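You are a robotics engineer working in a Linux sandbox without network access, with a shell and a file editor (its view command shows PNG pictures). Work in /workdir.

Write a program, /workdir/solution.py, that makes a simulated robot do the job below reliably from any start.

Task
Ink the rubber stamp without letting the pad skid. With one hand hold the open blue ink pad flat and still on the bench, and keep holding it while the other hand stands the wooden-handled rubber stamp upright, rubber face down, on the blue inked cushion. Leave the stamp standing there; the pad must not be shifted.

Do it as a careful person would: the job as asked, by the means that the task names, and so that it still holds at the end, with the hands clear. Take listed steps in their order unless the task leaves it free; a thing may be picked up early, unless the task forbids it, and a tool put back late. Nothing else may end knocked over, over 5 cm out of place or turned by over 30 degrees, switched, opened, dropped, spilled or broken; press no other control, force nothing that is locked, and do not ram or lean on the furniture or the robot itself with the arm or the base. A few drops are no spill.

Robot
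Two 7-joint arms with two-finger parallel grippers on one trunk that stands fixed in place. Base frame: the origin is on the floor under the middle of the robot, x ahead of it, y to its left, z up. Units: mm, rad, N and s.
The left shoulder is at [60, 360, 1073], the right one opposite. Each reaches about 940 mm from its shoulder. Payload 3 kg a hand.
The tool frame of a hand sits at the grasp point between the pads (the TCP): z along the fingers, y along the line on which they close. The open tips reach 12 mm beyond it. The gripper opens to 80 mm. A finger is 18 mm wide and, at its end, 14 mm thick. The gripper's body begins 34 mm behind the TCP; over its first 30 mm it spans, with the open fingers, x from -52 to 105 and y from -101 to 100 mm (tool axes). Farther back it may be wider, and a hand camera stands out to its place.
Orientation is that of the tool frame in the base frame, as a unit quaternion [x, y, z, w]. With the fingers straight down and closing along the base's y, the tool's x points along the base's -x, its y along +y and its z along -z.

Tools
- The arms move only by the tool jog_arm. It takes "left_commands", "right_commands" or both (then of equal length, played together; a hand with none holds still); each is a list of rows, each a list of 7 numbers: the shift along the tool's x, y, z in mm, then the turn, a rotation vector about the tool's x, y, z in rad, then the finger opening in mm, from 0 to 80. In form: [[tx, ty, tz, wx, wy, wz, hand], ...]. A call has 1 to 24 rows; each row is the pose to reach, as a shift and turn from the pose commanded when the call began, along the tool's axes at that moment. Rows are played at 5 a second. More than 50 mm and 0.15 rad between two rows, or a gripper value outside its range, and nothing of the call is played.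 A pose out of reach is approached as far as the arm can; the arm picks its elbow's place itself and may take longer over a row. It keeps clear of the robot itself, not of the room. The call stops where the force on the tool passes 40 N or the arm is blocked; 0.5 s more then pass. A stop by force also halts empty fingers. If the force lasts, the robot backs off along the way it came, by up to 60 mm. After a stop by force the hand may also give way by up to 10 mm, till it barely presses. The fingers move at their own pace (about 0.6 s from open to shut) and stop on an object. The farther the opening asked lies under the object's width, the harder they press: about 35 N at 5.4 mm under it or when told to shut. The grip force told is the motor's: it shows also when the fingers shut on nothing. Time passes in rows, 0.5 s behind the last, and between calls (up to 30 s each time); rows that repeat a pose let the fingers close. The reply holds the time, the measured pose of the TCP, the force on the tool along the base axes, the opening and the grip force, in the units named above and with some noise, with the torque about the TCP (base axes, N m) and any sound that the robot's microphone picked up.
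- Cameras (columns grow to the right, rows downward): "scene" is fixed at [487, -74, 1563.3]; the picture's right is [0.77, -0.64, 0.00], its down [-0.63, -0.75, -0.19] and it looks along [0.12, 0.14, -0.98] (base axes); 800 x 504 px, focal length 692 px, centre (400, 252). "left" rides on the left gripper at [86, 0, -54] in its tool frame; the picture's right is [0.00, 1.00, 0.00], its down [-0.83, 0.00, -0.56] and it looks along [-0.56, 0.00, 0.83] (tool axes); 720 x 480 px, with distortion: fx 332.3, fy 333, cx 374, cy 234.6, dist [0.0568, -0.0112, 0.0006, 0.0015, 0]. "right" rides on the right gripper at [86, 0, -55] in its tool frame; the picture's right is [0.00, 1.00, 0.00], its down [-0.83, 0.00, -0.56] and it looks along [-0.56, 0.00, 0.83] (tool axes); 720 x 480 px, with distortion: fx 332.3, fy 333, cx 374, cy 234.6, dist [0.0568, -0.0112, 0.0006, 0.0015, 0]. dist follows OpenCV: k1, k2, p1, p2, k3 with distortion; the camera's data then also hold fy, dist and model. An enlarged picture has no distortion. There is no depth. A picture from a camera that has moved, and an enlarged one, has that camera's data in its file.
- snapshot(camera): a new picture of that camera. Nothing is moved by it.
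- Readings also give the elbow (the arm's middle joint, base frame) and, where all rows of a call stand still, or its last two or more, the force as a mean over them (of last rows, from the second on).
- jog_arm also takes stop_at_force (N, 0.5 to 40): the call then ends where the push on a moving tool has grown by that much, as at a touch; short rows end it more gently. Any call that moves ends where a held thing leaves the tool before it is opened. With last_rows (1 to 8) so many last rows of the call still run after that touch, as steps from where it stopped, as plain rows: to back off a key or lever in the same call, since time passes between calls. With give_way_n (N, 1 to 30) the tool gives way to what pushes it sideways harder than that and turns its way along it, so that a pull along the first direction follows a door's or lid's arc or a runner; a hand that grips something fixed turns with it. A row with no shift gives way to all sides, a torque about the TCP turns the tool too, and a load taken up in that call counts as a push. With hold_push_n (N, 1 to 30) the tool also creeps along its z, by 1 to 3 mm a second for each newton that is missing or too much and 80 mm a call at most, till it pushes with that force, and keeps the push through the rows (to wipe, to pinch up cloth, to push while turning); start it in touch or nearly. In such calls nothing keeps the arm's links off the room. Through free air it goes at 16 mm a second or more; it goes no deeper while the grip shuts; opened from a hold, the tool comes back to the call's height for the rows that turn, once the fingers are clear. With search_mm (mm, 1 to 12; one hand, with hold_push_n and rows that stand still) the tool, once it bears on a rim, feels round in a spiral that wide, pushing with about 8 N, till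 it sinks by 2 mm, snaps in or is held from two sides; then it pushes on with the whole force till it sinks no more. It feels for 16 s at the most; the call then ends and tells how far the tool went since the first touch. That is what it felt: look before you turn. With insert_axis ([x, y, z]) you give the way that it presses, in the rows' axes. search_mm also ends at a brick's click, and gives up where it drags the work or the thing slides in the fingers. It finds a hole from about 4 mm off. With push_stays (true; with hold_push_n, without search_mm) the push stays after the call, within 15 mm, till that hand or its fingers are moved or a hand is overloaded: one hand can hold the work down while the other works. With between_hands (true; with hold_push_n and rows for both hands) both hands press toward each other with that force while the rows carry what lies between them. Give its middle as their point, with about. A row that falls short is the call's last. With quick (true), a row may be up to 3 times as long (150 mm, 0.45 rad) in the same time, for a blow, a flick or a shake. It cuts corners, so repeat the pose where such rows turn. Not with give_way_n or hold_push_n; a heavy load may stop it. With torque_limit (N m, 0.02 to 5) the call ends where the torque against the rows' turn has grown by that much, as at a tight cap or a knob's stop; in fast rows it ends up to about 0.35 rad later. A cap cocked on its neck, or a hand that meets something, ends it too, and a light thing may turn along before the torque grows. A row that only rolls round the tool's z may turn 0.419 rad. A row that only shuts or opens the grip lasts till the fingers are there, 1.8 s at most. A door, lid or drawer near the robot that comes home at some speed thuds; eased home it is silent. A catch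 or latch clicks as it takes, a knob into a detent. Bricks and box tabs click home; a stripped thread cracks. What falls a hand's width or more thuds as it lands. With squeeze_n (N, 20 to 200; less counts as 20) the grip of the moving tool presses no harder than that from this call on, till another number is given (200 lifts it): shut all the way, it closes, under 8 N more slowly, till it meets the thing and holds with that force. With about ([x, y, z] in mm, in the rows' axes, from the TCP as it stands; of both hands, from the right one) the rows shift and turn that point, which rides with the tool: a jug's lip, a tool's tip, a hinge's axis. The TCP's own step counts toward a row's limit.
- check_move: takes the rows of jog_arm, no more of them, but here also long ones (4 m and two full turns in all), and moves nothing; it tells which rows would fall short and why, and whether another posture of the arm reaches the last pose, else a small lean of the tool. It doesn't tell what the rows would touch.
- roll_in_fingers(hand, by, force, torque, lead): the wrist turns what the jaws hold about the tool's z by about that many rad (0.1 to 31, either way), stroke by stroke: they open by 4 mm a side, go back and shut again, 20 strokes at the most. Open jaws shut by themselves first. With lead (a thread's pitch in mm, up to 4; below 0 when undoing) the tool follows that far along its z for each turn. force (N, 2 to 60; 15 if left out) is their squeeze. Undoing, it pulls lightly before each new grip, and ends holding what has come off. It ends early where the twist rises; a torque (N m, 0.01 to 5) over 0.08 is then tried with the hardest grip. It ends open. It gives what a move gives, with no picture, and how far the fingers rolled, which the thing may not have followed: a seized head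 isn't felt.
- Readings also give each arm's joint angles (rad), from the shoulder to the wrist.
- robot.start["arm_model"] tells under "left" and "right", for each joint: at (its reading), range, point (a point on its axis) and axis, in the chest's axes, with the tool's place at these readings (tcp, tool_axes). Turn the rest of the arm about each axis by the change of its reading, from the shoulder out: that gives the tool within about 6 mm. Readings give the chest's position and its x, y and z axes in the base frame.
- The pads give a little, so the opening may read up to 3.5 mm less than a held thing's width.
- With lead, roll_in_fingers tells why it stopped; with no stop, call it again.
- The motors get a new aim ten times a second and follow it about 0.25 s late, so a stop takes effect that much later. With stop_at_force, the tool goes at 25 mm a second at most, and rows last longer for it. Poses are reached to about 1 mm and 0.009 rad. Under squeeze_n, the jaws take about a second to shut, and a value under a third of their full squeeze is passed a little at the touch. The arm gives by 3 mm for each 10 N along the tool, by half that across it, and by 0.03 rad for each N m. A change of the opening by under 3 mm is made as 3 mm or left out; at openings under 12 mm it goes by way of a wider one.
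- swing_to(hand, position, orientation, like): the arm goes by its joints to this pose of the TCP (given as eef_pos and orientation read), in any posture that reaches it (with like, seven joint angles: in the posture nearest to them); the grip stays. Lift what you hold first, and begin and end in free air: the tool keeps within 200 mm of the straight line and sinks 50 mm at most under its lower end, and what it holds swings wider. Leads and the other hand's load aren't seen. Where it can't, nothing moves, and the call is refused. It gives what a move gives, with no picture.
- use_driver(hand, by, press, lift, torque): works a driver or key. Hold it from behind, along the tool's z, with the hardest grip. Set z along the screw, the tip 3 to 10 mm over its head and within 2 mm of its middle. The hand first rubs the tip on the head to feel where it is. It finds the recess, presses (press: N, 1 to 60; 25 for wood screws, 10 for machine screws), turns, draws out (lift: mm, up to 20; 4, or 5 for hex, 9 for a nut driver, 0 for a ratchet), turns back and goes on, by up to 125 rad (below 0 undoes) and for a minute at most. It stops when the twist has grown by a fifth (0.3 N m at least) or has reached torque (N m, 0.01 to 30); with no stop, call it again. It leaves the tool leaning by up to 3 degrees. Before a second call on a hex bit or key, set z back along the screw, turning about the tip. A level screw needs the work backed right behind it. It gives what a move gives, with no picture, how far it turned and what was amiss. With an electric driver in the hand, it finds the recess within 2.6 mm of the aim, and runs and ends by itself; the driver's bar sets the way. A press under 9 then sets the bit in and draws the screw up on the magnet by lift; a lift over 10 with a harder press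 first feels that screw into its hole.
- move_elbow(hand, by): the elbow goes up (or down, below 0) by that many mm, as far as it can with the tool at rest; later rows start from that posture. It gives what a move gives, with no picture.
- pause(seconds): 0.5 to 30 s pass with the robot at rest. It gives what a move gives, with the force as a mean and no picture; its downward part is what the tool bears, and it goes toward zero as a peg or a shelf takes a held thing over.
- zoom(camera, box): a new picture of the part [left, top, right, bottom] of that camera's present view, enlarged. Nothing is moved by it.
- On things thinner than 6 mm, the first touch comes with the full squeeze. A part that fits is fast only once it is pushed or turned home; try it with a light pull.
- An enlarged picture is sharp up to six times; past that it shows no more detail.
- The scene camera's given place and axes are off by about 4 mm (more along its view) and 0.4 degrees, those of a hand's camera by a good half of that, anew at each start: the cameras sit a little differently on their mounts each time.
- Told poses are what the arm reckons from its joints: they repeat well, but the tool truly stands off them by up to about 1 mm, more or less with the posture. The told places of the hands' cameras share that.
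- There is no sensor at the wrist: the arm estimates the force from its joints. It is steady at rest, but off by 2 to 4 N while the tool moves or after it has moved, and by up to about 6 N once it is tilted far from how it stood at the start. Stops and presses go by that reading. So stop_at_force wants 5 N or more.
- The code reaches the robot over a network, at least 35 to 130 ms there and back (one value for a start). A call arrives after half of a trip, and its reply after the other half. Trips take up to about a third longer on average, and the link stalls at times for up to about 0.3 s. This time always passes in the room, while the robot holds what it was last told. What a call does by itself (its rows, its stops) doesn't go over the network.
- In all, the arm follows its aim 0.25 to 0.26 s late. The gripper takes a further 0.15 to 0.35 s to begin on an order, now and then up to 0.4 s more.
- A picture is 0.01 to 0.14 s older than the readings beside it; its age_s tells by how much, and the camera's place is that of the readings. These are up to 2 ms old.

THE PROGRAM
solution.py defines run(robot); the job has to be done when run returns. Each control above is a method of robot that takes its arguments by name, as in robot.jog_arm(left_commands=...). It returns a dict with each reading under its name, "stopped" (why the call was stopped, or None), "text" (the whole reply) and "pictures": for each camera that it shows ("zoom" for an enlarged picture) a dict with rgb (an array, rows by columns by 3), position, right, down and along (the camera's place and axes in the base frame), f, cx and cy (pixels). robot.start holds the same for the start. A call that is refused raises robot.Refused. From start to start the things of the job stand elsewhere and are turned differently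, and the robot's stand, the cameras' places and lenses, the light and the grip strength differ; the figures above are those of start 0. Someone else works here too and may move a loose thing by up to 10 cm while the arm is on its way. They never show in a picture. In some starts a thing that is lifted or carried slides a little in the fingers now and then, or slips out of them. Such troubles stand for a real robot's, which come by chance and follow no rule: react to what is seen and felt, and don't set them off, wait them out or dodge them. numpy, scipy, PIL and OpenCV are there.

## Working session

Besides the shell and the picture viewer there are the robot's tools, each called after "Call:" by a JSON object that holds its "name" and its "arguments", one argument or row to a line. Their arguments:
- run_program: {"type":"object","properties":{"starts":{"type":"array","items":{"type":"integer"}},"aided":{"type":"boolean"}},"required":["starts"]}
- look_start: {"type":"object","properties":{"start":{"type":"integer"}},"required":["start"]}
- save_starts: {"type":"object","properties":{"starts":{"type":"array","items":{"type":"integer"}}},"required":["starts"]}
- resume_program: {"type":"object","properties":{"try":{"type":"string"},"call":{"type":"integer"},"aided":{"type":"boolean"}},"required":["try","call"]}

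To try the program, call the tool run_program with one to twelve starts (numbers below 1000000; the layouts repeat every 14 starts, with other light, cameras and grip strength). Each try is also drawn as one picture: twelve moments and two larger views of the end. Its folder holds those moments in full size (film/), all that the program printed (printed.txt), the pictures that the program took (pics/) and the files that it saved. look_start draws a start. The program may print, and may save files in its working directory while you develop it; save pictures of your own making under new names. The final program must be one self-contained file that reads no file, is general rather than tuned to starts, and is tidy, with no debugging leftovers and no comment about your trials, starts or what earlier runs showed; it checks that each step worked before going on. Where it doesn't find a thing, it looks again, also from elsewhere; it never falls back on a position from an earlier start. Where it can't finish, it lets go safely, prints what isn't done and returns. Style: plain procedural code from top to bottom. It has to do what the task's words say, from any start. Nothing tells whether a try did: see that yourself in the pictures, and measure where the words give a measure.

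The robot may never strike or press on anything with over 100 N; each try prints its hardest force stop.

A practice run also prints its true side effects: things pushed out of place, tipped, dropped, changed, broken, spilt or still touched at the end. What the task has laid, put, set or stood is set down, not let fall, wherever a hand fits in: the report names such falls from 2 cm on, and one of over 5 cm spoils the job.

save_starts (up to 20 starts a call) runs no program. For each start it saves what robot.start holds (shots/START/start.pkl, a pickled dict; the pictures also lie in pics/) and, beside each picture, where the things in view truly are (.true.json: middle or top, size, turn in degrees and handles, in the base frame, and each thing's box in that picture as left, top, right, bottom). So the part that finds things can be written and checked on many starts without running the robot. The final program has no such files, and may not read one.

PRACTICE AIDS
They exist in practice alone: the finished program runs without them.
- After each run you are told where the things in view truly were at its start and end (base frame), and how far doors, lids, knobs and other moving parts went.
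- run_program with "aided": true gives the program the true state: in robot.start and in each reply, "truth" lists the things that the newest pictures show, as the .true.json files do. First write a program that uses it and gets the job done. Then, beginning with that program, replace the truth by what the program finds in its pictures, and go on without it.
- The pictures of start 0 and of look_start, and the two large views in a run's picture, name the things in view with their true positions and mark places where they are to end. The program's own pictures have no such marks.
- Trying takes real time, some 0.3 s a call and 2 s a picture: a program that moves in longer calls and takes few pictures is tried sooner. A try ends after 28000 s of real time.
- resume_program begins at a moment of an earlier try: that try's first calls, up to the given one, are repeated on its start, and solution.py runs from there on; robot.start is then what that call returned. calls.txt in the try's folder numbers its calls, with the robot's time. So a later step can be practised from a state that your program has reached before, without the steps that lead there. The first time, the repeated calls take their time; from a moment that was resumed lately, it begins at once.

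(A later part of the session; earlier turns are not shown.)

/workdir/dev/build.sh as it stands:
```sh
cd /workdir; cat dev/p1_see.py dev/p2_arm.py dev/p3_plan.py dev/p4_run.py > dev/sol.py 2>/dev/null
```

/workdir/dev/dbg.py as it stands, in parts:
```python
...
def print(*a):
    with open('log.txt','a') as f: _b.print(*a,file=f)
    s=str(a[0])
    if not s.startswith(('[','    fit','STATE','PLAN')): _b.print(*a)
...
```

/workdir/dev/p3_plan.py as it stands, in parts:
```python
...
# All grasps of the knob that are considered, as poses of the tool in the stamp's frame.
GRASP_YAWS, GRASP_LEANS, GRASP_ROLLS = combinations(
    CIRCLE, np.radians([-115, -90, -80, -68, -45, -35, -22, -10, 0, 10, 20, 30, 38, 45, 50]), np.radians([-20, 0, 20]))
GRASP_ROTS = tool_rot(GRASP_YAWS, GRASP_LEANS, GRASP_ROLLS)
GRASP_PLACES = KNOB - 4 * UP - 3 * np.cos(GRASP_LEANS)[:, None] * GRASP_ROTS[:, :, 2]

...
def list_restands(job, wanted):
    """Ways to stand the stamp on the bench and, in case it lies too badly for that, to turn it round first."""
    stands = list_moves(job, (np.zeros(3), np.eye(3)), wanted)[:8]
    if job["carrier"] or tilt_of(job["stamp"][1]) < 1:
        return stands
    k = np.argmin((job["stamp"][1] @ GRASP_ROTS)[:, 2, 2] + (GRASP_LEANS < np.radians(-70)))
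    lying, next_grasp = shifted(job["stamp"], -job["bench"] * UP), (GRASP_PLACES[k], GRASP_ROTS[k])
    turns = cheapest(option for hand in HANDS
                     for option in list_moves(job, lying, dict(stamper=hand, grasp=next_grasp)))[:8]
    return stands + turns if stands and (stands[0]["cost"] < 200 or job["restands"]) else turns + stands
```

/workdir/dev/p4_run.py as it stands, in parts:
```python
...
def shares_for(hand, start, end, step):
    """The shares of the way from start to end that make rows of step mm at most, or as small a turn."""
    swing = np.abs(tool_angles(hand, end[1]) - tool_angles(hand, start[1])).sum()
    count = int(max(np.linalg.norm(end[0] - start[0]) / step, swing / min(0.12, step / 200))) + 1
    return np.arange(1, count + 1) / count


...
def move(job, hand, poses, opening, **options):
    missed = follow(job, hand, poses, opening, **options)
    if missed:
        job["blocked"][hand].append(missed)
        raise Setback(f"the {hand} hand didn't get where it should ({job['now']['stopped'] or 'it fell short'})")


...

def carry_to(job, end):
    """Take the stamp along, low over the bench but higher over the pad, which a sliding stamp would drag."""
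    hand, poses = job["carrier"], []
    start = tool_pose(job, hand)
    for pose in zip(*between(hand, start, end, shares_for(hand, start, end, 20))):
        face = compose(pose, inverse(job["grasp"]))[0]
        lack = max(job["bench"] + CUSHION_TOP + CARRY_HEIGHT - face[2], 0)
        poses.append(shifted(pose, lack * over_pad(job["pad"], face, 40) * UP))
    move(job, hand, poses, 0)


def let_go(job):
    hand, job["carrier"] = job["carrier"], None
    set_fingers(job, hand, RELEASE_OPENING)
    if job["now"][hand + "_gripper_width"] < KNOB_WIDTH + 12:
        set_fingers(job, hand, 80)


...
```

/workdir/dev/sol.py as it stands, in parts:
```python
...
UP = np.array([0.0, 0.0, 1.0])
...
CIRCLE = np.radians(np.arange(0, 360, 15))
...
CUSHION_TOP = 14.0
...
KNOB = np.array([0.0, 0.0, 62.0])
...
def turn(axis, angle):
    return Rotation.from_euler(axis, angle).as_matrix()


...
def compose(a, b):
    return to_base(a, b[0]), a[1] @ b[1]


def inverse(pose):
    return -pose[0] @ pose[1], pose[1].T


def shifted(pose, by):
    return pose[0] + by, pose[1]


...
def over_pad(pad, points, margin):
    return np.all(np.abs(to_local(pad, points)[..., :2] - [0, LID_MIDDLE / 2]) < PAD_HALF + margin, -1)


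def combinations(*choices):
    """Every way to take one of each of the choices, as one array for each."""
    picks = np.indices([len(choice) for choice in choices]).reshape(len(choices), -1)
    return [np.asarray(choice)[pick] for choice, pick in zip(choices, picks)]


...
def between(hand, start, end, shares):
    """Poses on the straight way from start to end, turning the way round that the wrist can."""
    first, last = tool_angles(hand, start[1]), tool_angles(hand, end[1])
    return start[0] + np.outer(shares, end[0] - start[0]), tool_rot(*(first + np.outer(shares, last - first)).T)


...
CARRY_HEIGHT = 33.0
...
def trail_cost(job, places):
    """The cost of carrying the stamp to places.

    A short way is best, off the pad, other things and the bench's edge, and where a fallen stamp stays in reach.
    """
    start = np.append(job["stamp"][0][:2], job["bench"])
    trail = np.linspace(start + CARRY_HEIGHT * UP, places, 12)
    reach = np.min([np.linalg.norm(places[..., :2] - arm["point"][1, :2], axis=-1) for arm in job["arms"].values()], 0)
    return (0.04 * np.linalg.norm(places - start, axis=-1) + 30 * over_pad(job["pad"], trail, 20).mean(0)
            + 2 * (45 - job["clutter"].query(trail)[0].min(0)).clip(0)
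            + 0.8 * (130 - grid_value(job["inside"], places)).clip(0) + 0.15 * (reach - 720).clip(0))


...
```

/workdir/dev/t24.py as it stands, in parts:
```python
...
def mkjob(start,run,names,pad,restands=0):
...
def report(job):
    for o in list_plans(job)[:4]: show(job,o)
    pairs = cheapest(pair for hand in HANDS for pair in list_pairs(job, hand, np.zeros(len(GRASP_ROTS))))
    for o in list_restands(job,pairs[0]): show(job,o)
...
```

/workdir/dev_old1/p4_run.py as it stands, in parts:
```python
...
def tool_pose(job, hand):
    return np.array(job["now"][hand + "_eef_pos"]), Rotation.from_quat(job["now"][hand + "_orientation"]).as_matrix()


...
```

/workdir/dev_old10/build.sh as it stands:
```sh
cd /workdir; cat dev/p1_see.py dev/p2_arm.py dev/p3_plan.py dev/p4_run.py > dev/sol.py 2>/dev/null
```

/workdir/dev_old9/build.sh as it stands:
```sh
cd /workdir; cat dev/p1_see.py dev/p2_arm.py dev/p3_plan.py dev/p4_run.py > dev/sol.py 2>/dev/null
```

View /workdir/runs/065_start253/film.png

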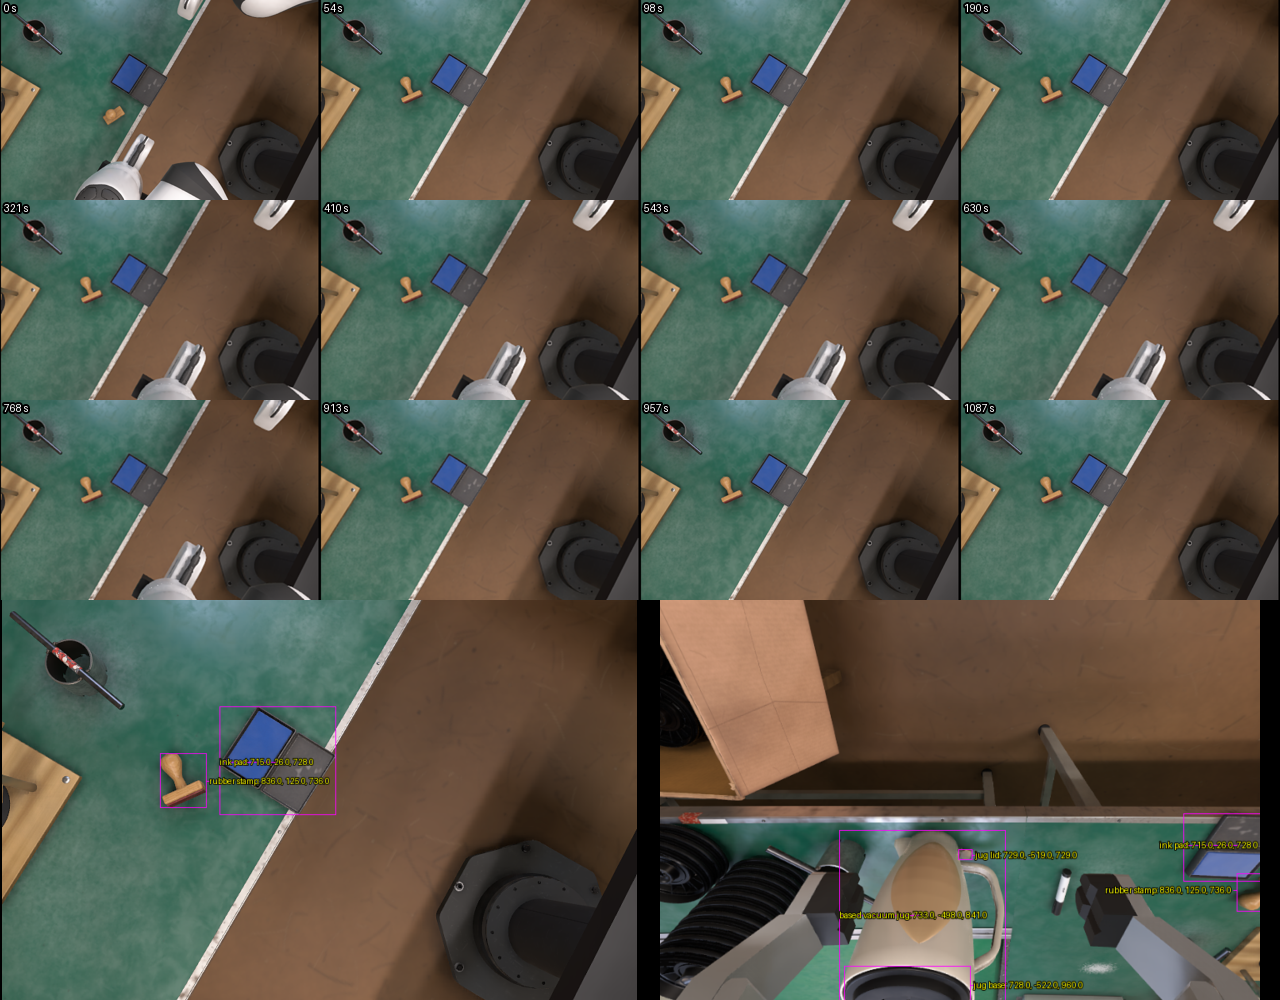

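```bash
cd /workdir; grep -v "fit" runs/065_start253/log.txt | cut -c1-200 | head -60; cat dev/t24.py; cat dev/t37.py; cat dev/t38.py; cat dev/mk.sh; cat dev/dbg.py | head -150
```

```text
[1] check: every row is in reach
STATE pad [754.  25. 718.] 88 stamp [727. 159. 718.] tilt 0 carrier None
PLAN left cost 68 pick [ 47. -22.  -0.] set [ 73. -22.  -0.] hold [43. 24.  0.] [-36.  75.  18.] goal [ 0.  0. 14.] aside [ 60. 104.   0.] bench 718.4
[2] 32.7 r n10 [429.3 -449.6 1049.1] F[0.7 -1.6 -1.0] w79.9 g0.1 q[-0.1 -0.5 -0.1 2.6 -0.1 1.0 -0.2]    
[3] 36.0 l n13 [739.2 171.9 838.8] F[-2.6 1.8 -2.3] w79.9 g0.1 q[0.1 0.9 0.1 1.3 0.3 1.2 0.9]    
[5] 39.3 l n6 [726.3 157.0 786.1] F[-2.4 0.0 1.4] w79.9 g0.2 q[0.2 0.9 0.1 1.4 0.3 1.1 0.9] {'stop_at_force': 9}   
[7] 40.4 l n1 [726.9 157.0 782.9] F[-1.8 0.7 1.0] w79.9 g0.0 q[0.2 1.0 0.1 1.3 0.3 1.1 0.9] {'stop_at_force': 9}   
[8] 42.3 l n3 [727.4 157.2 782.0] F[-2.2 0.6 0.3] w29.6 g42.3 q[0.2 1.0 0.1 1.3 0.3 1.1 0.9]    
[9] 43.7 l n4 [726.7 158.0 815.0] F[-1.1 -1.2 -1.0] w29.6 g42.1 q[0.2 0.9 0.1 1.4 0.3 1.1 0.9]    
[10] 46.5 l n11 [754.8 148.3 814.7] F[-1.4 2.5 -2.4] w29.6 g42.1 q[-0.1 0.8 0.4 1.7 0.7 0.3 0.4]    
[11] 48.2 l n3 [754.6 148.5 814.9] F[-1.9 3.0 -1.5] w79.6 g0.1 q[-0.1 0.8 0.4 1.7 0.7 0.3 0.4]    
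Setback: test drop
[12] 50.0 l n6 [754.7 149.2 939.7] F[-1.8 0.9 -2.3] w79.6 g0.1 q[-0.0 0.6 0.3 1.8 0.6 0.4 0.6]    
[13] 53.5 l n14 [429.1 449.9 1047.8] F[-0.3 -2.3 -0.4] w79.6 g0.0 q[-0.3 -0.5 0.1 2.6 0.1 1.0 -0.3]    
[17] 60.3 l n7 [519.9 219.2 1049.9] F[-3.5 1.1 1.0] w79.6 g0.1 q[-0.2 -0.2 0.5 2.3 0.1 1.0 0.2]    
[18] 62.4 r n7 [520.2 -219.3 1049.9] F[1.7 -2.4 -1.1] w79.9 g0.0 q[0.1 -0.2 0.2 2.3 0.0 1.0 0.3]    
[21] check: left hand would fall short: row 6, 7, 8, 9, 10, 11, 12, 13, 14, 15 (row 6: joint 7 at its end (1 is at the shoulder); short by 4.0 mm and 0.14 rad; another posture of the arm reaches the l
[22] check: left hand would fall short: row 6, 7, 8, 9, 10, 11 (row 6: joint 7 at its end (1 is at the shoulder); short by 7.0 mm and 0.297 rad; another posture of the arm reaches the last pose)
[23] check: left hand would fall short: row 7, 8, 9, 10, 11 (row 7: joint 7 at its end (1 is at the shoulder); short by 20.0 mm and 0.017 rad; another posture of the arm reaches the last pose)
[24] check: left hand would fall short: row 7, 8, 9, 10, 11, 12 (row 7: joint 7 at its end (1 is at the shoulder); short by 20.0 mm and 0.017 rad; another posture of the arm reaches the last pose)
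[25] check: left hand would fall short: row 6, 7, 8, 9, 10, 11, 12 (row 6: joint 7 at its end (1 is at the shoulder); short by 4.0 mm and 0.14 rad; another posture of the arm reaches the last pose)
[26] check: left hand would fall short: row 6, 7, 8, 9, 10, 11, 12 (row 6: joint 7 at its end (1 is at the shoulder); short by 7.0 mm and 0.297 rad; another posture of the arm reaches the last pose)
STATE pad [751.  26. 722.] 88 stamp [801. 148. 738.] tilt 90 carrier None
PLAN none
[27] 95.5 l n7 [429.6 450.9 1049.8] F[-0.8 -1.2 0.7] w79.6 g0.1 q[-0.4 -0.5 0.1 2.6 0.1 1.0 -0.3]    
[28] 98.3 r n7 [430.9 -450.4 1050.0] F[2.9 -0.8 -2.3] w79.9 g0.1 q[-0.1 -0.5 -0.1 2.6 -0.1 1.0 -0.2]    
Setback: there is no way for both hands to work at the pad, as things lie
[32] 107.7 l n7 [521.1 219.8 1050.4] F[-2.9 0.2 -0.7] w79.6 g0.0 q[-0.2 -0.2 0.5 2.3 0.1 1.0 0.2]    
[33] 110.5 r n7 [519.5 -222.2 1049.6] F[2.7 -0.8 0.5] w79.9 g0.0 q[0.1 -0.2 0.2 2.3 0.0 1.0 0.3]    
[36] check: left hand would fall short: row 6, 7, 8, 9, 10, 11 (row 6: joint 7 at its end (1 is at the shoulder); short by 4.0 mm and 0.14 rad; another posture of the arm reaches the last pose)
[37] check: left hand would fall short: row 6, 7, 8, 9, 10, 11 (row 6: joint 7 at its end (1 is at the shoulder); short by 8.0 mm and 0.297 rad; another posture of the arm reaches the last pose)
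[38] check: left hand would fall short: row 7, 8, 9, 10, 11 (row 7: joint 7 at its end (1 is at the shoulder); short by 29.0 mm and 0.017 rad; another posture of the arm reaches the last pose)
[39] check: left hand would fall short: row 7, 8, 9, 10, 11, 12 (row 7: joint 7 at its end (1 is at the shoulder); short by 29.0 mm and 0.017 rad; another posture of the arm reaches the last pose)
[40] check: left hand would fall short: row 6, 7, 8, 9, 10, 11, 12 (row 6: joint 7 at its end (1 is at the shoulder); short by 4.0 mm and 0.14 rad; another posture of the arm reaches the last pose)
[41] check: left hand would fall short: row 6, 7, 8, 9, 10, 11, 12 (row 6: joint 7 at its end (1 is at the shoulder); short by 8.0 mm and 0.297 rad; another posture of the arm reaches the last pose)
STATE pad [752.  26. 722.] 88 stamp [803. 150. 738.] tilt 90 carrier None
PLAN none
[42] 143.6 l n7 [429.8 450.7 1050.4] F[-0.7 -0.8 0.7] w79.6 g0.1 q[-0.4 -0.5 0.1 2.6 0.1 1.0 -0.3]    
[43] 146.4 r n7 [431.4 -448.0 1050.2] F[1.1 -0.9 -0.3] w79.9 g0.1 q[-0.1 -0.5 -0.1 2.6 -0.1 1.0 -0.2]    
Setback: there is no way for both hands to work at the pad, as things lie
[47] 152.7 l n7 [521.2 219.8 1050.5] F[-2.3 1.9 0.2] w79.6 g0.0 q[-0.2 -0.2 0.5 2.3 0.1 1.0 0.2]    
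[48] 154.7 r n7 [519.7 -219.3 1050.1] F[1.5 -2.8 -1.7] w79.9 g0.0 q[0.1 -0.2 0.2 2.3 0.0 1.0 0.3]    
[51] check: left hand would fall short: row 6, 7, 8, 9, 10, 11, 12, 13, 14, 15 (row 6: joint 7 at its end (1 is at the shoulder); short by 4.0 mm and 0.14 rad; another posture of the arm reaches the l
[52] check: left hand would fall short: row 6, 7, 8, 9, 10, 11 (row 6: joint 7 at its end (1 is at the shoulder); short by 8.0 mm and 0.297 rad; another posture of the arm reaches the last pose)
[53] check: left hand would fall short: row 7, 8, 9, 10, 11 (row 7: joint 7 at its end (1 is at the shoulder); short by 32.0 mm and 0.017 rad; another posture of the arm reaches the last pose)
[54] check: left hand would fall short: row 7, 8, 9, 10, 11, 12 (row 7: joint 7 at its end (1 is at the shoulder); short by 32.0 mm and 0.017 rad; another posture of the arm reaches the last pose)
[55] check: left hand would fall short: row 6, 7, 8, 9, 10, 11, 12 (row 6: joint 7 at its end (1 is at the shoulder); short by 4.0 mm and 0.14 rad; another posture of the arm reaches the last pose)
[56] check: left hand would fall short: row 6, 7, 8, 9, 10, 11, 12 (row 6: joint 7 at its end (1 is at the shoulder); short by 8.0 mm and 0.297 rad; another posture of the arm reaches the last pose)
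STATE pad [751.  26. 722.] 88 stamp [803. 150. 738.] tilt 90 carrier None
PLAN none
[57] 187.9 l n7 [429.9 450.5 1049.2] F[-2.9 -1.8 -0.7] w79.6 g0.0 q[-0.4 -0.5 0.1 2.6 0.1 1.0 -0.3]    
[58] 190.0 r n7 [429.9 -449.9 1051.0] F[1.9 -0.5 0.4] w79.9 g0.2 q[-0.1 -0.5 -0.1 2.6 -0.1 1.0 -0.2]    
Setback: there is no way for both hands to work at the pad, as things lie
[62] 198.3 l n7 [520.2 220.9 1051.0] F[-2.0 -1.8 0.4] w79.6 g0.1 q[-0.2 -0.2 0.5 2.3 0.1 1.0 0.2]    
[63] 201.1 r n7 [519.2 -221.3 1050.0] F[2.5 -1.0 0.2] w79.9 g0.1 q[0.1 -0.2 0.2 2.3 0.0 1.0 0.3]    
[66] check: left hand would fall short: row 6, 7, 8, 9, 10 (row 6: joint 7 at its end (1 is at the shoulder); short by 4.0 mm and 0.14 rad; another posture of the arm reaches the last pose)
[67] check: left hand would fall short: row 6, 7, 8, 9, 10, 11 (row 6: joint 7 at its end (1 is at the shoulder); short by 8.0 mm and 0.297 rad; another posture of the arm reaches the last pose)
[68] check: left hand would fall short: row 7, 8, 9, 10, 11 (row 7: joint 7 at its end (1 is at the shoulder); short by 28.0 mm and 0.017 rad; another posture of the arm reaches the last pose)
[69] check: left hand would fall short: row 7, 8, 9, 10, 11, 12 (row 7: joint 7 at its end (1 is at the shoulder); short by 28.0 mm and 0.017 rad; another posture of the arm reaches the last pose)
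[70] check: left hand would fall short: row 6, 7, 8, 9, 10, 11, 12 (row 6: joint 7 at its end (1 is at the shoulder); short by 4.0 mm and 0.14 rad; another posture of the arm reaches the last pose)
from common import *
A=lambda h,R:np.degrees(tool_angles(h,R)).round()
def mkjob(start,run,names,pad,restands=0):
    s=pickle.load(open(f'/workdir/shots/{start}/start.pkl','rb'))
    arms={h:read_arm(s,h) for h in HANDS}; now=dict(s)
    job=dict(free=False,taken=False,now=now,arms=arms,bench=720.,pad=pad,carrier=None,placed=None,restands=restands,blocked={h:[] for h in HANDS},parked={h:arm_balls(arms[h],park_joints(arms[h]),80) for h in HANDS})
    views=[]
    for k,n in enumerate(names):
        if k in(0,3,5,7):
            for h,side in zip(HANDS,(1,-1)):
                if k==0: p=PARK[h]
                else: x,y,yaw=LOOKOUTS[(k-3)//2]; p=(np.array([x,side*y,1050.]),tool_rot(side*yaw))
                now[h+'_eef_pos']=p[0]; now[h+'_orientation']=Rotation.from_matrix(p[1]).as_quat(); now[h+'_joint angles']=solve_arm(arms[h],p[0][None],p[1][None])[0][0]
        views.append(as_view(job,load(f'/workdir/runs/{run}/pics/{n}')))
    print('survey',survey(job,views),'stamp',job['stamp'][0].round(),'knob',to_base(job['stamp'],KNOB).round()); return job,views
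def room(job,S,poses,op):
    c,b=judge_way(job,S,poses,op); r=job['clutter'].query(b[...,:3])[0]-b[...,3]; i=np.unravel_index(r.argmin(),r.shape)
    return 'room %.0f at %s'%(r.min(),b[i].round())
def show(job,o):
    S=o['stamper']; pk=compose(job['stamp'],o['grasp'])
    print(S,'hold' in o,round(o['cost']),'pick',A(S,pk[1]),room(job,S,[*approach(pk),pk],80),end=' ')
    if 'hold' in o: print(); return
    st,en=carry_start(job,o['grasp']),lifted(o['goal'],o['grasp'])
    print('| goal',o['goal'][0].round(),A(S,en[1]),'lying' if tilt_of(o['goal'][1])>1 else 'stand',o['tip_from'],room(job,S,[st,untipped(S,st,en,o['tip_from']),en],32))
def report(job):
    for o in list_plans(job)[:4]: show(job,o)
    pairs = cheapest(pair for hand in HANDS for pair in list_pairs(job, hand, np.zeros(len(GRASP_ROTS))))
    for o in list_restands(job,pairs[0]): show(job,o)
if __name__=='__main__':
    pad=(np.array([735,-68,720.]),turn('z',np.radians(34)))
    for k,names in enumerate((['017_scene','018_left','019_right','023_left','024_right'],['054_scene','055_left','056_right','060_left','061_right'],['072_scene','073_left','074_right','078_left','079_right'])):
        job,views=mkjob(153,'045_start153',names,pad,min(k,1)); report(job)
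    d=job['clutter'].data
    im=np.zeros((1500,900,3),np.uint8)
    for x,y,z in d[np.argsort(d[:,2])]: cv2.rectangle(im,(int(x-305),int(745-y)),(int(x-296),int(754-y)),(255,int(min(255,(z-720))),0),-1)
    cv2.circle(im,(733-300,750+498),70,(0,255,255),1)
    im[cv2.resize(np.uint8(abs(job['inside'])<6).T[::-1],(900,1500))>0]=255
    Image.fromarray(im).resize((540,900)).save('/workdir/pics/a.png')
from t24 import *
pad=(np.array([828,-78,720.]),turn('z',np.radians(86)))
for k,names in enumerate((['037_scene','038_left','039_right','043_left','044_right'],['072_scene','073_left','074_right','077_left','078_right'],['099_scene','100_left','101_right','104_left','105_right'])):
    job,views=mkjob(264,'062_start264',names,pad,min(k,1))
    print('inside at knob',grid_value(job['inside'],to_base(job['stamp'],KNOB)),'edge x',GRID_X[np.argmax(job['inside'][:,160]>0)]); report(job)
import os,sys
os.environ['OMP_NUM_THREADS']=os.environ['OPENBLAS_NUM_THREADS']='1'
import importlib
sys.modules['sol']=importlib.import_module(sys.argv[1])
from common import *
A=lambda h,R:np.degrees(tool_angles(h,R)).round()
for i in range(14):
    s,arms,views,top,st=shot(i)
    job=dict(now=s,arms=arms,bench=None,pad=None,carrier=None,placed=None,restands=0,free=False,taken=False,blocked={h:[] for h in HANDS},parked={h:arm_balls(arms[h],park_joints(arms[h]),80) for h in HANDS})
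    if not survey(job,views): print(i,'not seen'); continue
    p=list_plans(job)[0]; foot=compose(job['pad'],p['goal'])[0]+p['aside']
    print(i,p['stamper'][0],round(p['cost']),A(p['stamper'],job['pad'][1]@p['goal'][1]@p['grasp'][1]),'wait',foot[:2].round(),'in %.0f'%grid_value(job['inside'],foot),'lift',(carry_start(job,p['grasp'])[0]-compose(job['stamp'],p['grasp'])[0]).round(),flush=True)
cd /workdir; sh dev/build.sh; cat dev/sol.py dev/dbg.py > solution.py; if [ -n "$1" ]; then echo "MODE='$1'" >> solution.py; fi

# ---- development wrappers
_T={}
import builtins as _b
def print(*a):
    with open('log.txt','a') as f: _b.print(*a,file=f)
    s=str(a[0])
    if not s.startswith(('[','    fit','STATE','PLAN')): _b.print(*a)
np.set_printoptions(suppress=True)
def _truth():
    t=_T.get('truth') or []
    st=[a for a in t if a['name']=='rubber stamp']; top=[a for a in t if a['name']=='ink pad' and 'top' in a]
    return (st[0] if st else None),(top[0] if top else None)
class _Proxy:
    def __init__(s,r): s.r=r; s.start=r.start; s.Refused=r.Refused; s.n=0; _T['truth']=r.start.get('truth')
    def __getattr__(s,name):
        f=getattr(s.r,name)
        def g(**kw):
            r=f(**kw); s.n+=1
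            if r.get('truth') and r.get('pictures'): _T['truth']=r['truth']
            if name=='check_move': print(f'[{s.n}] check:',r['text'][:300])
            elif name in('jog_arm','pause','swing_to','move_elbow'):
                hs=[h for h in HANDS if h+'_commands' in kw or kw.get('hand')==h] or HANDS
                o={k:v for k,v in kw.items() if 'commands' not in k and k not in('insert_axis','position','orientation','like')}
                for h in hs: print(f"[{s.n}] {r['time']:.1f} {h[0]} n{len(kw.get(h+'_commands',[]))} {r[h+'_eef_pos']} F{r[h+'_wrist_force']} w{r[h+'_gripper_width']} g{r[h+'_grip_force']} q{np.round(r[h+'_joint angles'],1).tolist()}".replace(', ',' '),o or '',(r['stopped'] or '')[:75], ('| other %s F%s press %s'%(r[other(h)+'_eef_pos'],r[other(h)+'_wrist_force'],r.get(other(h)+'_still pressing with')) if r.get(other(h)+'_still pressing with') else ''), {k:v for k,v in r.items() if 'sound' in k or 'heard' in k} or '')
            return r
        return g
_look=look
def look(job,camera):
    v=_look(job,camera); v['name']=camera; v['truth']=_T.get('truth'); return v
_fit=fit_shape
def fit_shape(view,shape,pose,free,*a,**k):
    p,c=_fit(view,shape,pose,free,*a,**k); colour=shape['colour']
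    if k.get('size',0)>=150:
        if view.get('truth'): _T['truth']=view['truth']
        st,top=_truth(); e=''
        if colour=='wood':
            if st: e='err %s yaw %.0f true tilt %s'%((to_base(p,[0,0,39])-st['centre']).round(1),(np.degrees(yaw_of(p[1]))-st['yaw']+90)%180-90,st['tilt'])
        else:
            e='sight %.2f '%cushion_in_sight(view,pose)
            if top: e+='err %s yaw %.1f'%((p[0]+14*UP-top['top']).round(1),(np.degrees(yaw_of(p[1]))-top['yaw']+90)%180-90)
        _T['n']=_T.get('n',0)+1
        print('    fit%02d'%_T['n'],view.get('name',''),colour,p[0].round(1),'yaw %.0f tilt %.1f c %.2f'%(np.degrees(yaw_of(p[1])),np.degrees(tilt_of(p[1])),c),'moved',(p[0]-pose[0]).round(1),e)
        im=view['rgb'].copy()
        for part in shape['parts']: cv2.polylines(im,[cv2.convexHull(np.int32(project(view,to_base(p,part))*16))],True,(255,0,255),1,cv2.LINE_AA,4)
        cv2.imwrite('fit%02d.jpg'%_T['n'],im[...,::-1])
    return p,c
_choose=choose_plan
def choose_plan(job):
    P=_choose(job); A=lambda h,R:np.degrees(tool_angles(h,R)).round()
    print('STATE pad',job['pad'][0].round(),round(np.degrees(yaw_of(job['pad'][1]))),'stamp',job['stamp'][0].round(),'tilt',round(np.degrees(tilt_of(job['stamp'][1]))),'carrier',job['carrier'])
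    if P is None: print('PLAN none'); return P
    if 'hold' not in P:
        S=P['stamper']; print('PLAN restand',S,'cost %.0f'%P['cost'],'pick',A(S,job['stamp'][1]@P['grasp'][1]),'set',A(S,P['goal'][1]@P['grasp'][1]),'at',P['goal'][0].round()); return P
    S,H=P['stamper'],P['holder']
    print('PLAN',S,'cost %.0f'%P['cost'],'pick',A(S,job['stamp'][1]@P['grasp'][1]),'set',A(S,job['pad'][1]@P['goal'][1]@P['grasp'][1]),'hold',A(H,job['pad'][1]@P['hold'][1]),P['hold'][0].round(),'goal',P['goal'][0],'aside',P['aside'].round(),'bench %.1f'%job['bench'])
    return P
_run=run
def run(robot):
    r=_Proxy(robot)
    if len(r.start.get('pictures') or {})<3: r.start=dict(r.start,pictures={c:robot.snapshot(camera=c)['pictures'][c] for c in CAMERAS})
    _run(r)
MODE=None
_ink=ink_stamp
def ink_stamp(job,plan):
    if MODE in('drop','lay') and not _T.get('dropped'):
        _T['dropped']=1; h=plan['stamper']
        rng=np.random.default_rng(int(abs(job['pad'][0][0]*1000))%10000)
        pick_up_stamp(job,h,plan['grasp'])
        down = compose(compose(job["pad"], plan["goal"]), plan["grasp"]); wait=shifted(down,plan['aside']+16*UP)
        for _ in range(200):
            P,R=between(h,tool_pose(job,h),wait,[rng.uniform(.2,1)]); st=compose((P[0],R[0]),inverse(job['grasp']))
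            R0=R[0]
            if MODE=='lay': R0=turn('z',rng.uniform(-1.2,1.2))@R0; st=compose((P[0],R0),inverse(job['grasp']))
            a=rng.choice([0,np.pi])+rng.uniform(-.3,.3); ax=st[1]@[np.cos(a),np.sin(a),0]
            R2=Rotation.from_rotvec(ax*(0.6 if MODE=='drop' else 0.95)).as_matrix()@R0
            P2=P[0]-(25*UP if MODE=='lay' else 0)
            if judge(job,h,P2[None],R2[None],80)[0][0]<60 and abs(R2[2,1])<0.6: break
        move(job,h,[(P[0],R0),(P[0],R2),(P2,R2)],0,step=24)
        job['carrier']=None; set_fingers(job,h,80)
        raise Setback('test drop')
    return _ink(job,plan)
_low=lower_to_touch
def lower_to_touch(job,hand,level,**k):
    if MODE=='over' and hand==job['carrier'] and not _T.get('dropped'):
        _T['dropped']=1; job['carrier']=None; set_fingers(job,hand,RELEASE_OPENING); raise Setback('test drop')
    return _low(job,hand,level,**k)

_cp=check_pad
_rv=read_view
def read_view(picture,balls):
    v=_rv(picture,balls); v['raw']=(picture,balls); return v
def check_pad(job,hand,*a,**k):
    import pickle,sys
    if _T.get('dump',DUMP):
        out=[]
        for cam in (hand,other(hand),'scene'):
            v=look(job,cam); p,b=v['raw']; p=dict(p); p['rgb']=cv2.imencode('.png',p['rgb'],[cv2.IMWRITE_PNG_COMPRESSION,1])[1]; out.append((cam,p,b))
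        _T['k']=_T.get('k',0)+1
        pickle.dump(dict(views=out,pad=job['pad'],truth=_truth(),caller=sys._getframe(1).f_code.co_name),open('chk%02d.pkl'%_T['k'],'wb'))
    return _cp(job,hand,*a,**k)
DUMP=False
_mc=map_clutter
def map_clutter(job,views):
    tree=_mc(job,views); d=tree.data
    im=np.zeros((1500,900,3),np.uint8)
    for x,y,z in d[np.argsort(d[:,2])]: cv2.rectangle(im,(int(x-305),int(745-y)),(int(x-296),int(754-y)),tuple(int(c) for c in cv2.applyColorMap(np.uint8([[min(255,z-job['bench'])]]),cv2.COLORMAP_JET)[0,0]),-1)
    im[cv2.resize(np.uint8(abs(job['inside'])<6).T[::-1],(900,1500))>0]=255
    cv2.polylines(im,[np.int32([(p[0]-300,750-p[1]) for p in to_base(job['pad'],[[-55,-36,0],[55,-36,0],[55,108,0],[-55,108,0]])])],True,(0,255,0),3)
    cv2.circle(im,(int(job['stamp'][0][0]-300),int(750-job['stamp'][0][1])),18,(0,150,255) if not job['carrier'] else (255,0,255),-1)
    _T['m']=_T.get('m',0)+1; cv2.imwrite('map%02d.png'%_T['m'],cv2.resize(im,(300,500),interpolation=cv2.INTER_AREA))
    return tree
```

```bash
cd /workdir; cp -r dev dev_old11; ls shots | tr '\n' ' '; echo; ls runs/065_start253/pics | grep png | head -12; cat dev/common.py; grep -v fit runs/062_start264/printed.txt | head; ls runs/062_start264
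```

```text
0 1 10 109 11 112 115 12 13 14 15 151 152 153 16 17 18 19 190 194 2 20 21 213 22 220 23 230 234 237 24 241 25 26 264 27 28 280 29 3 30 31 32 33 34 35 36 37 38 39 4 40 41 42 43 44 45 46 47 48 49 5 50 51 52 53 54 55 56 57 58 59 6 7 8 9 
000_left.png
000_right.png
000_scene.png
006_left.png
008_left.png
019_scene.png
020_left.png
021_right.png
025_left.png
026_right.png
037_scene.png
038_left.png
import sys,pickle,json,time; sys.path.insert(0,'/workdir/dev')
from sol import *
from PIL import Image
def load(p):
    cam={k:(np.array(v) if not isinstance(v,str) else v) for k,v in json.load(open(p+'.json')).items()}
    cam['rgb']=np.array(Image.open(p+'.png').convert('RGB')); return cam
def shot(i):
    s=pickle.load(open(f'/workdir/shots/{i}/start.pkl','rb'))
    arms={h:read_arm(s,h) for h in HANDS}
    balls=np.vstack([arm_balls(arms[h],np.array([s[h+'_joint angles']]),80)[0] for h in HANDS])
    views=[read_view(s['pictures'][c],balls) for c in ('scene','left','right')]
    t=json.load(open(f'/workdir/shots/{i}/pics/000_scene.true.json'))['things']
    top=[a for a in t if a['name']=='ink pad' and 'top' in a][0]; st=[a for a in t if a['name']=='rubber stamp'][0]
    return s,arms,views,top,st
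def tool_of(cam):
    R=np.array([cam['right'],cam['down'],cam['along']]).T@np.array([[0,1,0],[-.829,0,-.559],[-.559,0,.829]])
    R=Rotation.from_matrix(R).as_matrix(); return cam['position']-R@[86,0,-55],R
def balls_of(arms,cams,openings):
    return np.vstack([arm_balls(arms[h],solve_arm(arms[h],*(a[None] for a in tool_of(c)))[0],o)[0] for h,c,o in zip(HANDS,cams,openings)])
Setback: the stamp isn't between the fingers
Setback: the stamp isn't where it was
Setback: the stamp isn't between the fingers
Setback: the stamp isn't between the fingers
Setback: the pad or the stamp isn't to be seen
Setback: the pad or the stamp isn't to be seen
Setback: the pad or the stamp isn't to be seen
Setback: the pad or the stamp isn't to be seen
Setback: the pad or the stamp isn't to be seen
Setback: the pad or the stamp isn't to be seen
calls.txt
film
film.png
pics
printed.txt
solution.py
```

Call:
{"name": "save_starts", "arguments": {
  "starts": [253,265]
}}

```text
shots/253: start.pkl, pics/000_scene.true.json, pics/000_right.true.json, pics/000_left.true.json
shots/265: start.pkl, pics/000_scene.true.json, pics/000_right.true.json, pics/000_left.true.json
```

```bash
cd /workdir; python - <<'E'
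import re
p='dev/p3_plan.py'; s=open(p).read()
old='''GRASP_YAWS, GRASP_LEANS, GRASP_ROLLS = combinations(
    CIRCLE, np.radians([-115, -90, -80, -68, -45, -35, -22, -10, 0, 10, 20, 30, 38, 45, 50]), np.radians([-20, 0, 20]))
'''
new='''GRASP_YAWS, GRASP_LEANS, GRASP_ROLLS = combinations(
    CIRCLE, np.radians([-115, -90, -80, -68, -45, -35, -22, -10, 0, 10, 20, 30, 38, 45, 50, 90, 112]),
    np.radians([-20, 0, 20]))
'''
assert old in s; s=s.replace(old,new)
old="(GRASP_LEANS < np.radians(-70)))"
assert old in s; s=s.replace(old,"(np.abs(GRASP_LEANS) > np.radians(70)))")
open(p,'w').write(s)
E
sh dev/build.sh
cat > dev/t39.py <<'E'
from t24 import *
pad=(np.array([752,26,720.]),turn('z',np.radians(88)))
job,views=mkjob(253,'065_start253',['019_scene','020_left','021_right','025_left','026_right'],pad,0)
t=time.process_time(); report(job); print(time.process_time()-t)
E
cd dev; python t39.py
```

```text
survey True stamp [803. 148. 736.] knob [854. 112. 736.]
left False 37 pick [-36.  22.  -0.] room 28 at [881. 191. 785.  26.] | goal [810. 270. 736.] [-111.   22.   -0.] lying 1 room 27 at [891. 207. 831.  26.]
left False 70 pick [-36.  22.  -0.] room 28 at [881. 191. 785.  26.] | goal [750. 210. 736.] [-126.   22.   -0.] lying 1 room 37 at [881. 191. 831.  26.]
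left False 86 pick [-30.  21.   4.] room 37 at [870. 191. 790.  26.] | goal [810. 270. 736.] [-105.   21.    4.] lying 1 room 37 at [882. 214. 836.  26.]
left False 99 pick [-216.  -25.    0.] room 29 at [879. 192. 784.  26.] | goal [780. 240. 736.] [-96. -25.   0.] lying 1 room 38 at [879. 192. 830.  26.]
left False 112 pick [-42.  21.  -4.] room 18 at [891. 190. 790.  26.] | goal [780. 240. 736.] [-132.   21.   -4.] lying 1 room 27 at [893. 188. 826.  26.]
left False 116 pick [-209.  -24.   -4.] room 29 at [902.  82. 833.  24.] | goal [780. 240. 736.] [-89. -24.  -4.] lying 1 room 36 at [869. 280. 826.  26.]
left False 120 pick [-30.  21.   4.] room 37 at [870. 191. 790.  26.] | goal [750. 210. 736.] [-120.   21.    4.] lying 1 room 49 at [870. 191. 836.  26.]
left False 143 pick [-42.  21.  -4.] room 18 at [891. 190. 790.  26.] | goal [750. 210. 736.] [-132.   21.   -4.] lying 1 room 27 at [893. 188. 826.  26.]
17.925623209999998
```

```bash
cd /workdir; python - <<'E'
p='dev/p4_run.py'; s=open(p).read()
old=s[s.index('def carry_to'):s.index('def let_go')]
new='''def carry_to(job, end):
    """Take the stamp along, low over the bench but higher over the pad, which it would drag if it slid or swung."""
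    hand, poses = job["carrier"], []
    start = tool_pose(job, hand)
    for pose in zip(*between(hand, start, end, [0, *shares_for(hand, start, end, 20)])):
        faces = np.array([compose(pose, inverse(job["grasp"]))[0], pose[0] - KNOB])
        lacks = (job["bench"] + CUSHION_TOP + CARRY_HEIGHT - faces[:, 2]).clip(0)
        poses.append(shifted(pose, np.max(lacks * over_pad(job["pad"], faces, 40)) * UP))
    move(job, hand, poses, 0)


'''
s=s.replace(old,new); open(p,'w').write(s)
E
sh dev/build.sh; cd dev; (python t38.py sol > /tmp/a.txt &  python t38.py final_v3 > /tmp/b.txt; wait); cat /tmp/a.txt /tmp/b.txt
```

```text
0 r 42 [56. 20. -0.] wait [ 698. -145.] in 138 lift [ 0.  0. 33.]
1 l 65 [-122.   10.    0.] wait [811. 133.] in 151 lift [ 0.  0. 33.]
2 l 88 [-74.  30.   0.] wait [750.  90.] in 145 lift [ 0.  0. 33.]
3 r 68 [56. 20.  0.] wait [ 727. -239.] in 127 lift [ 0.  0. 33.]
4 r 71 [112.  20.   0.] wait [ 767. -212.] in 212 lift [ 0.  0. 33.]
5 l 70 [-67.  30.   0.] wait [738.  53.] in 128 lift [ 0.  0. 33.]
6 l 190 [-95.  38.  -0.] wait [778.  51.] in 168 lift [ 0.  0. 33.]
7 l 38 [-107.   20.    0.] wait [765. 181.] in 160 lift [55.  0. 33.]
8 r 136 [66. 38.  0.] wait [ 768. -197.] in 108 lift [ 0.  0. 33.]
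9 l 35 [-102.   20.    0.] wait [763. 162.] in 153 lift [ 0.  0. 33.]
10 r 92 [57. 38. -0.] wait [692.  52.] in 142 lift [ 0.  0. 33.]
11 l 51 [-121.   20.    0.] wait [680.  13.] in 125 lift [ 0.  0. 33.]
12 r 92 [87. 30.  0.] wait [ 766. -193.] in 206 lift [55.  0. 33.]
13 r 70 [95. 30. -0.] wait [ 800. -168.] in 140 lift [55.  0. 33.]
0 r 39 [56. 20. -0.] wait [ 673. -101.] in 113 lift [ 0.  0. 33.]
1 l 48 [-122.   20.    0.] wait [751. 159.] in 91 lift [ 0.  0. 33.]
2 l 88 [-74.  30.   0.] wait [750.  90.] in 145 lift [ 0.  0. 33.]
3 r 65 [56. 20.  0.] wait [ 727. -239.] in 127 lift [ 0.  0. 33.]
4 r 70 [112.  30.  -0.] wait [ 638. -208.] in 83 lift [ 0.  0. 33.]
5 l 69 [-67.  30.   0.] wait [738.  53.] in 128 lift [ 0.  0. 33.]
6 l 176 [-155.   30.   20.] wait [718. 117.] in 108 lift [ 0.  0. 33.]
7 l 38 [-107.   20.    0.] wait [765. 181.] in 160 lift [ 0.  0. 33.]
8 r 116 [81. 38.  0.] wait [ 740. -113.] in 80 lift [ 0.  0. 33.]
9 l 35 [-102.   20.    0.] wait [763. 162.] in 153 lift [ 0.  0. 33.]
10 r 92 [57. 38. -0.] wait [692.  52.] in 142 lift [ 0.  0. 33.]
11 l 47 [-121.   20.    0.] wait [680.  13.] in 125 lift [ 0.  0. 33.]
12 r 85 [87. 30.  0.] wait [ 679. -174.] in 119 lift [ 0.  0. 33.]
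13 r 63 [110.  20.   0.] wait [ 800. -168.] in 140 lift [ 0.  0. 33.]
```

```bash
cd /workdir; sed -i 's/0.8 \* (130 - grid_value/0.7 * (115 - grid_value/' dev/p3_plan.py; sh dev/build.sh; grep -n "115 - grid" dev/sol.py; cd dev; (python t38.py sol > /tmp/a.txt &  python t37.py > /tmp/b.txt; wait); cat /tmp/a.txt /tmp/b.txt; awk 'length>120' sol.py
```

```text
492:            + 0.7 * (115 - grid_value(job["inside"], places)).clip(0) + 0.15 * (reach - 720).clip(0))
0 r 41 [56. 20. -0.] wait [ 673. -101.] in 113 lift [ 0.  0. 33.]
1 l 56 [-122.   20.    0.] wait [751. 159.] in 91 lift [ 0.  0. 33.]
2 l 88 [-74.  30.   0.] wait [750.  90.] in 145 lift [ 0.  0. 33.]
3 r 65 [56. 20.  0.] wait [ 727. -239.] in 127 lift [ 0.  0. 33.]
4 r 71 [112.  20.   0.] wait [ 767. -212.] in 212 lift [ 0.  0. 33.]
5 l 69 [-67.  30.   0.] wait [738.  53.] in 128 lift [ 0.  0. 33.]
6 l 180 [-155.   30.   20.] wait [718. 117.] in 108 lift [ 0.  0. 33.]
7 l 38 [-107.   20.    0.] wait [765. 181.] in 160 lift [55.  0. 33.]
8 r 123 [66. 38.  0.] wait [ 768. -197.] in 108 lift [ 0.  0. 33.]
9 l 35 [-102.   20.    0.] wait [763. 162.] in 153 lift [ 0.  0. 33.]
10 r 92 [57. 38. -0.] wait [692.  52.] in 142 lift [ 0.  0. 33.]
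11 l 47 [-121.   20.    0.] wait [680.  13.] in 125 lift [ 0.  0. 33.]
12 r 85 [87. 30.  0.] wait [ 679. -174.] in 119 lift [55.  0. 33.]
13 r 70 [95. 30. -0.] wait [ 800. -168.] in 140 lift [55.  0. 33.]
survey True stamp [720.  92. 736.] knob [755.  41. 736.]
inside at knob 194.5924971525858 edge x 565.0
left False 39 pick [-56.  22.  -0.] room 17 at [807. 106. 785.  26.] | goal [690. 180. 736.] [-86.  22.  -0.] lying 1 room 28 at [807. 106. 831.  26.]
left False 42 pick [-56.  22.  -0.] room 17 at [807. 106. 785.  26.] | goal [690. 180. 736.] [-131.   22.   -0.] lying 1 room 28 at [807. 106. 831.  26.]
left False 77 pick [-50.  21.   4.] room 26 at [797. 110. 790.  26.] | goal [690. 180. 736.] [-80.  21.   4.] lying 1 room 40 at [797. 110. 836.  26.]
left False 81 pick [-50.  21.   4.] room 26 at [797. 110. 790.  26.] | goal [690. 180. 736.] [-125.   21.    4.] lying 1 room 40 at [797. 110. 836.  26.]
left False 101 pick [-236.  -25.    0.] room 20 at [806. 108. 784.  26.] | goal [690. 180. 736.] [-101.  -25.    0.] lying 1 room 29 at [806. 108. 830.  26.]
left False 105 pick [-56.   0.  -0.] room -2 at [819.  89. 800.  26.] | goal [690. 180. 736.] [-86.   0.  -0.] lying 1 room 20 at [819.  89. 836.  26.]
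left False 108 pick [-236.  -25.    0.] room 20 at [806. 108. 784.  26.] | goal [690. 180. 736.] [  4. -25.   0.] lying 1 room 29 at [806. 108. 830.  26.]
left False 109 pick [-56.   0.  -0.] room -2 at [819.  89. 800.  26.] | goal [690. 180. 736.] [-131.    0.   -0.] lying 1 room 20 at [819.  89. 836.  26.]
right False 275 pick [118.  21.  -4.] room -4 at [830.  61. 792.  26.] | goal [690. 150. 720.] [135. -68. -20.] stand 0.5 room 20 at [824.  72. 839.  26.]
right False 281 pick [129.   9. -10.] room 3 at [812.  80. 803.  26.] | goal [720. 150. 720.] [195. -80.  20.] stand 0 room 34 at [812.  80. 849.  26.]
left False 281 pick [-231.    9.  -10.] room 3 at [812.  80. 803.  26.] | goal [660. 120. 720.] [-120.  -80.   20.] stand 1 room 23 at [810.  79. 832.  24.]
right False 290 pick [136.  19. -12.] room -0 at [816.  76. 803.  26.] | goal [690. 150. 720.] [180. -68.  20.] stand 0 room 32 at [816.  76. 849.  26.]
right False 307 pick [122.  10.  -5.] room -7 at [822.  75. 796.  26.] | goal [660. 120. 720.] [135. -80. -20.] stand 1 room 24 at [822.  75. 842.  26.]
survey True stamp [658. 154. 736.] knob [695. 105. 736.]
inside at knob 135.1036346993051 edge x 565.0
right True 357 pick [-67. -43.  -1.] room 22 at [803.  75. 814.  19.] 
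right False 103 pick [121.  21.  -4.] room 55 at [774. 119. 820.  26.] | goal [660.  60. 720.] [135. -68. -20.] stand 1 room 70 at [769. 129. 839.  26.]
left False 127 pick [-233.   22.    0.] room 58 at [776. 132. 815.  26.] | goal [660.  60. 720.] [-135.  -68.    0.] stand 1 room 29 at [788.  76. 808.  24.]
right False 136 pick [127.  22.   0.] room 59 at [776. 132. 815.  26.] | goal [660.  60. 720.] [150. -68.   0.] stand 1 room 74 at [769. 140. 833.  26.]
right False 138 pick [127.  10.   0.] room 75 at [763. 148. 800.  26.] | goal [660.  60. 720.] [150. -80.   0.] stand 1 room 82 at [756.  25. 830.  24.]
right False 142 pick [-67. -43.  -1.] room 22 at [803.  75. 814.  19.] | goal [750.  60. 720.] [-15.  45.  20.] stand 0 room 43 at [782. 105. 822.  26.]
left False 148 pick [-233.   10.    0.] room 75 at [763. 148. 800.  26.] | goal [660.  60. 720.] [-135.  -80.    0.] stand 1 room 44 at [781.  77. 830.  24.]
right False 150 pick [125.  10.  -5.] room 75 at [761. 141. 807.  26.] | goal [660.  60. 720.] [135. -80. -20.] stand 1 room 85 at [760. 143. 842.  26.]
left False 153 pick [-239.   21.   -4.] room 55 at [774. 119. 820.  26.] | goal [660.  60. 720.] [-150.  -68.  -20.] stand 1 room 36 at [783.  72. 809.  24.]
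left False 29 pick [-53.   0.  -0.] room 77 at [756. 157. 800.  26.] | goal [690. 270. 736.] [-128.    0.   -0.] lying 1 room 81 at [758. 164. 836.  26.]
left False 30 pick [-53.   0.  -0.] room 77 at [756. 157. 800.  26.] | goal [780. 150. 736.] [-143.    0.   -0.] lying 1 room 35 at [794.  82. 836.  26.]
left False 35 pick [-53.  22.  -0.] room 83 at [744. 172. 785.  26.] | goal [690. 270. 736.] [-128.   22.   -0.] lying 1 room 78 at [754. 186. 831.  26.]
left False 38 pick [-53.  22.  -0.] room 83 at [744. 172. 785.  26.] | goal [690. 270. 736.] [-128.   22.   -0.] lying 1 room 78 at [754. 186. 831.  26.]
right False 65 pick [121.  21.  -4.] room 55 at [774. 119. 820.  26.] | goal [780. 150. 736.] [46. 21. -4.] lying 1 room 38 at [792.  76. 839.  26.]
right False 65 pick [121.  21.  -4.] room 55 at [774. 119. 820.  26.] | goal [780. 150. 736.] [46. 21. -4.] lying 1 room 38 at [792.  76. 839.  26.]
left False 85 pick [-47.  21.   4.] room 93 at [734. 176. 790.  26.] | goal [690. 270. 736.] [-122.   21.    4.] lying 1 room 84 at [747. 195. 836.  26.]
left False 86 pick [-59.  21.  -4.] room 75 at [755. 166. 780.  26.] | goal [690. 270. 736.] [-134.   21.   -4.] lying 1 room 72 at [761. 173. 826.  26.]
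survey True stamp [632.  67. 736.] knob [576.  94. 736.]
inside at knob 15.814562336423919 edge x 565.0
right True 329 pick [140. -43.  -1.] room 224 at [601. 178. 778.  26.] 
left False 67 pick [-26.  22.   0.] room 226 at [598.  96. 803.  17.] | goal [690. 120. 720.] [-105.  -68.    0.] stand 1 room 60 at [772. 118. 833.  26.]
right False 69 pick [154. -40.  -0.] room 216 at [606.  80. 848.  24.] | goal [690.  60. 720.] [90. 50.  0.] stand 0.5 room 72 at [763.  61. 853.  26.]
right False 76 pick [-26.  22.   0.] room 226 at [598.  96. 803.  17.] | goal [690.  60. 720.] [-75. -68.   0.] stand 1 room 59 at [781.  31. 832.  26.]
right False 81 pick [154. -45.  -0.] room 225 at [597.  84. 851.  24.] | goal [690.  90. 720.] [105.  45.   0.] stand 0.5 room 57 at [778.  72. 851.  26.]
left False 82 pick [-26.  10.   0.] room 213 at [610.  90. 797.  17.] | goal [690. 150. 720.] [-105.  -80.    0.] stand 1 room 64 at [753.  77. 820.  26.]
left False 87 pick [-20.  21.   4.] room 227 at [597.  94. 803.  17.] | goal [690.  90. 720.] [-90. -68.  20.] stand 1 room 65 at [766. 110. 839.  26.]
right False 89 pick [169. -43.   1.] room 220 at [603.  89. 850.  24.] | goal [690. 120. 720.] [135.  45. -20.] stand 1 room 76 at [758.  25. 813.  24.]
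right False 94 pick [-20.  21.   4.] room 227 at [597.  94. 803.  17.] | goal [690.  60. 720.] [-60. -68.  20.] stand 1 room 70 at [775.  25. 841.  26.]
left False 15 pick [-26.   0.   0.] room 204 at [619.  86. 791.  17.] | goal [720. 120. 736.] [-26.   0.   0.] lying 1 room 124 at [703. 217. 836.  26.]
left False 16 pick [-26.  10.   0.] room 213 at [610.  90. 797.  17.] | goal [720. 120. 736.] [-26.  10.   0.] lying 1 room 132 at [694. 221. 836.  26.]
left False 16 pick [-26.   0.   0.] room 204 at [619.  86. 791.  17.] | goal [720. 120. 736.] [-11.   0.   0.] lying 1 room 133 at [699. 113. 837.  17.]
right False 17 pick [-26.   0.   0.] room 204 at [619.  86. 791.  17.] | goal [720. 120. 736.] [4. 0. 0.] lying 1 room 130 at [702. 108. 837.  17.]
left False 17 pick [-26.  10.   0.] room 213 at [610.  90. 797.  17.] | goal [720. 120. 736.] [-11.  10.   0.] lying 1 room 145 at [689. 115. 844.  17.]
right False 17 pick [-26.   0.   0.] room 204 at [619.  86. 791.  17.] | goal [720. 120. 736.] [4. 0. 0.] lying 1 room 130 at [702. 108. 837.  17.]
right False 18 pick [-26.  10.   0.] room 213 at [610.  90. 797.  17.] | goal [720. 120. 736.] [-11.  10.   0.] lying 1 room 145 at [689. 115. 844.  17.]
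right False 18 pick [-26.  10.   0.] room 213 at [610.  90. 797.  17.] | goal [720. 120. 736.] [-11.  10.   0.] lying 1 room 145 at [689. 115. 844.  17.]
```

```bash
cd /workdir; sh dev/mk.sh drop; tail -1 solution.py
```

```text
MODE='drop'
```

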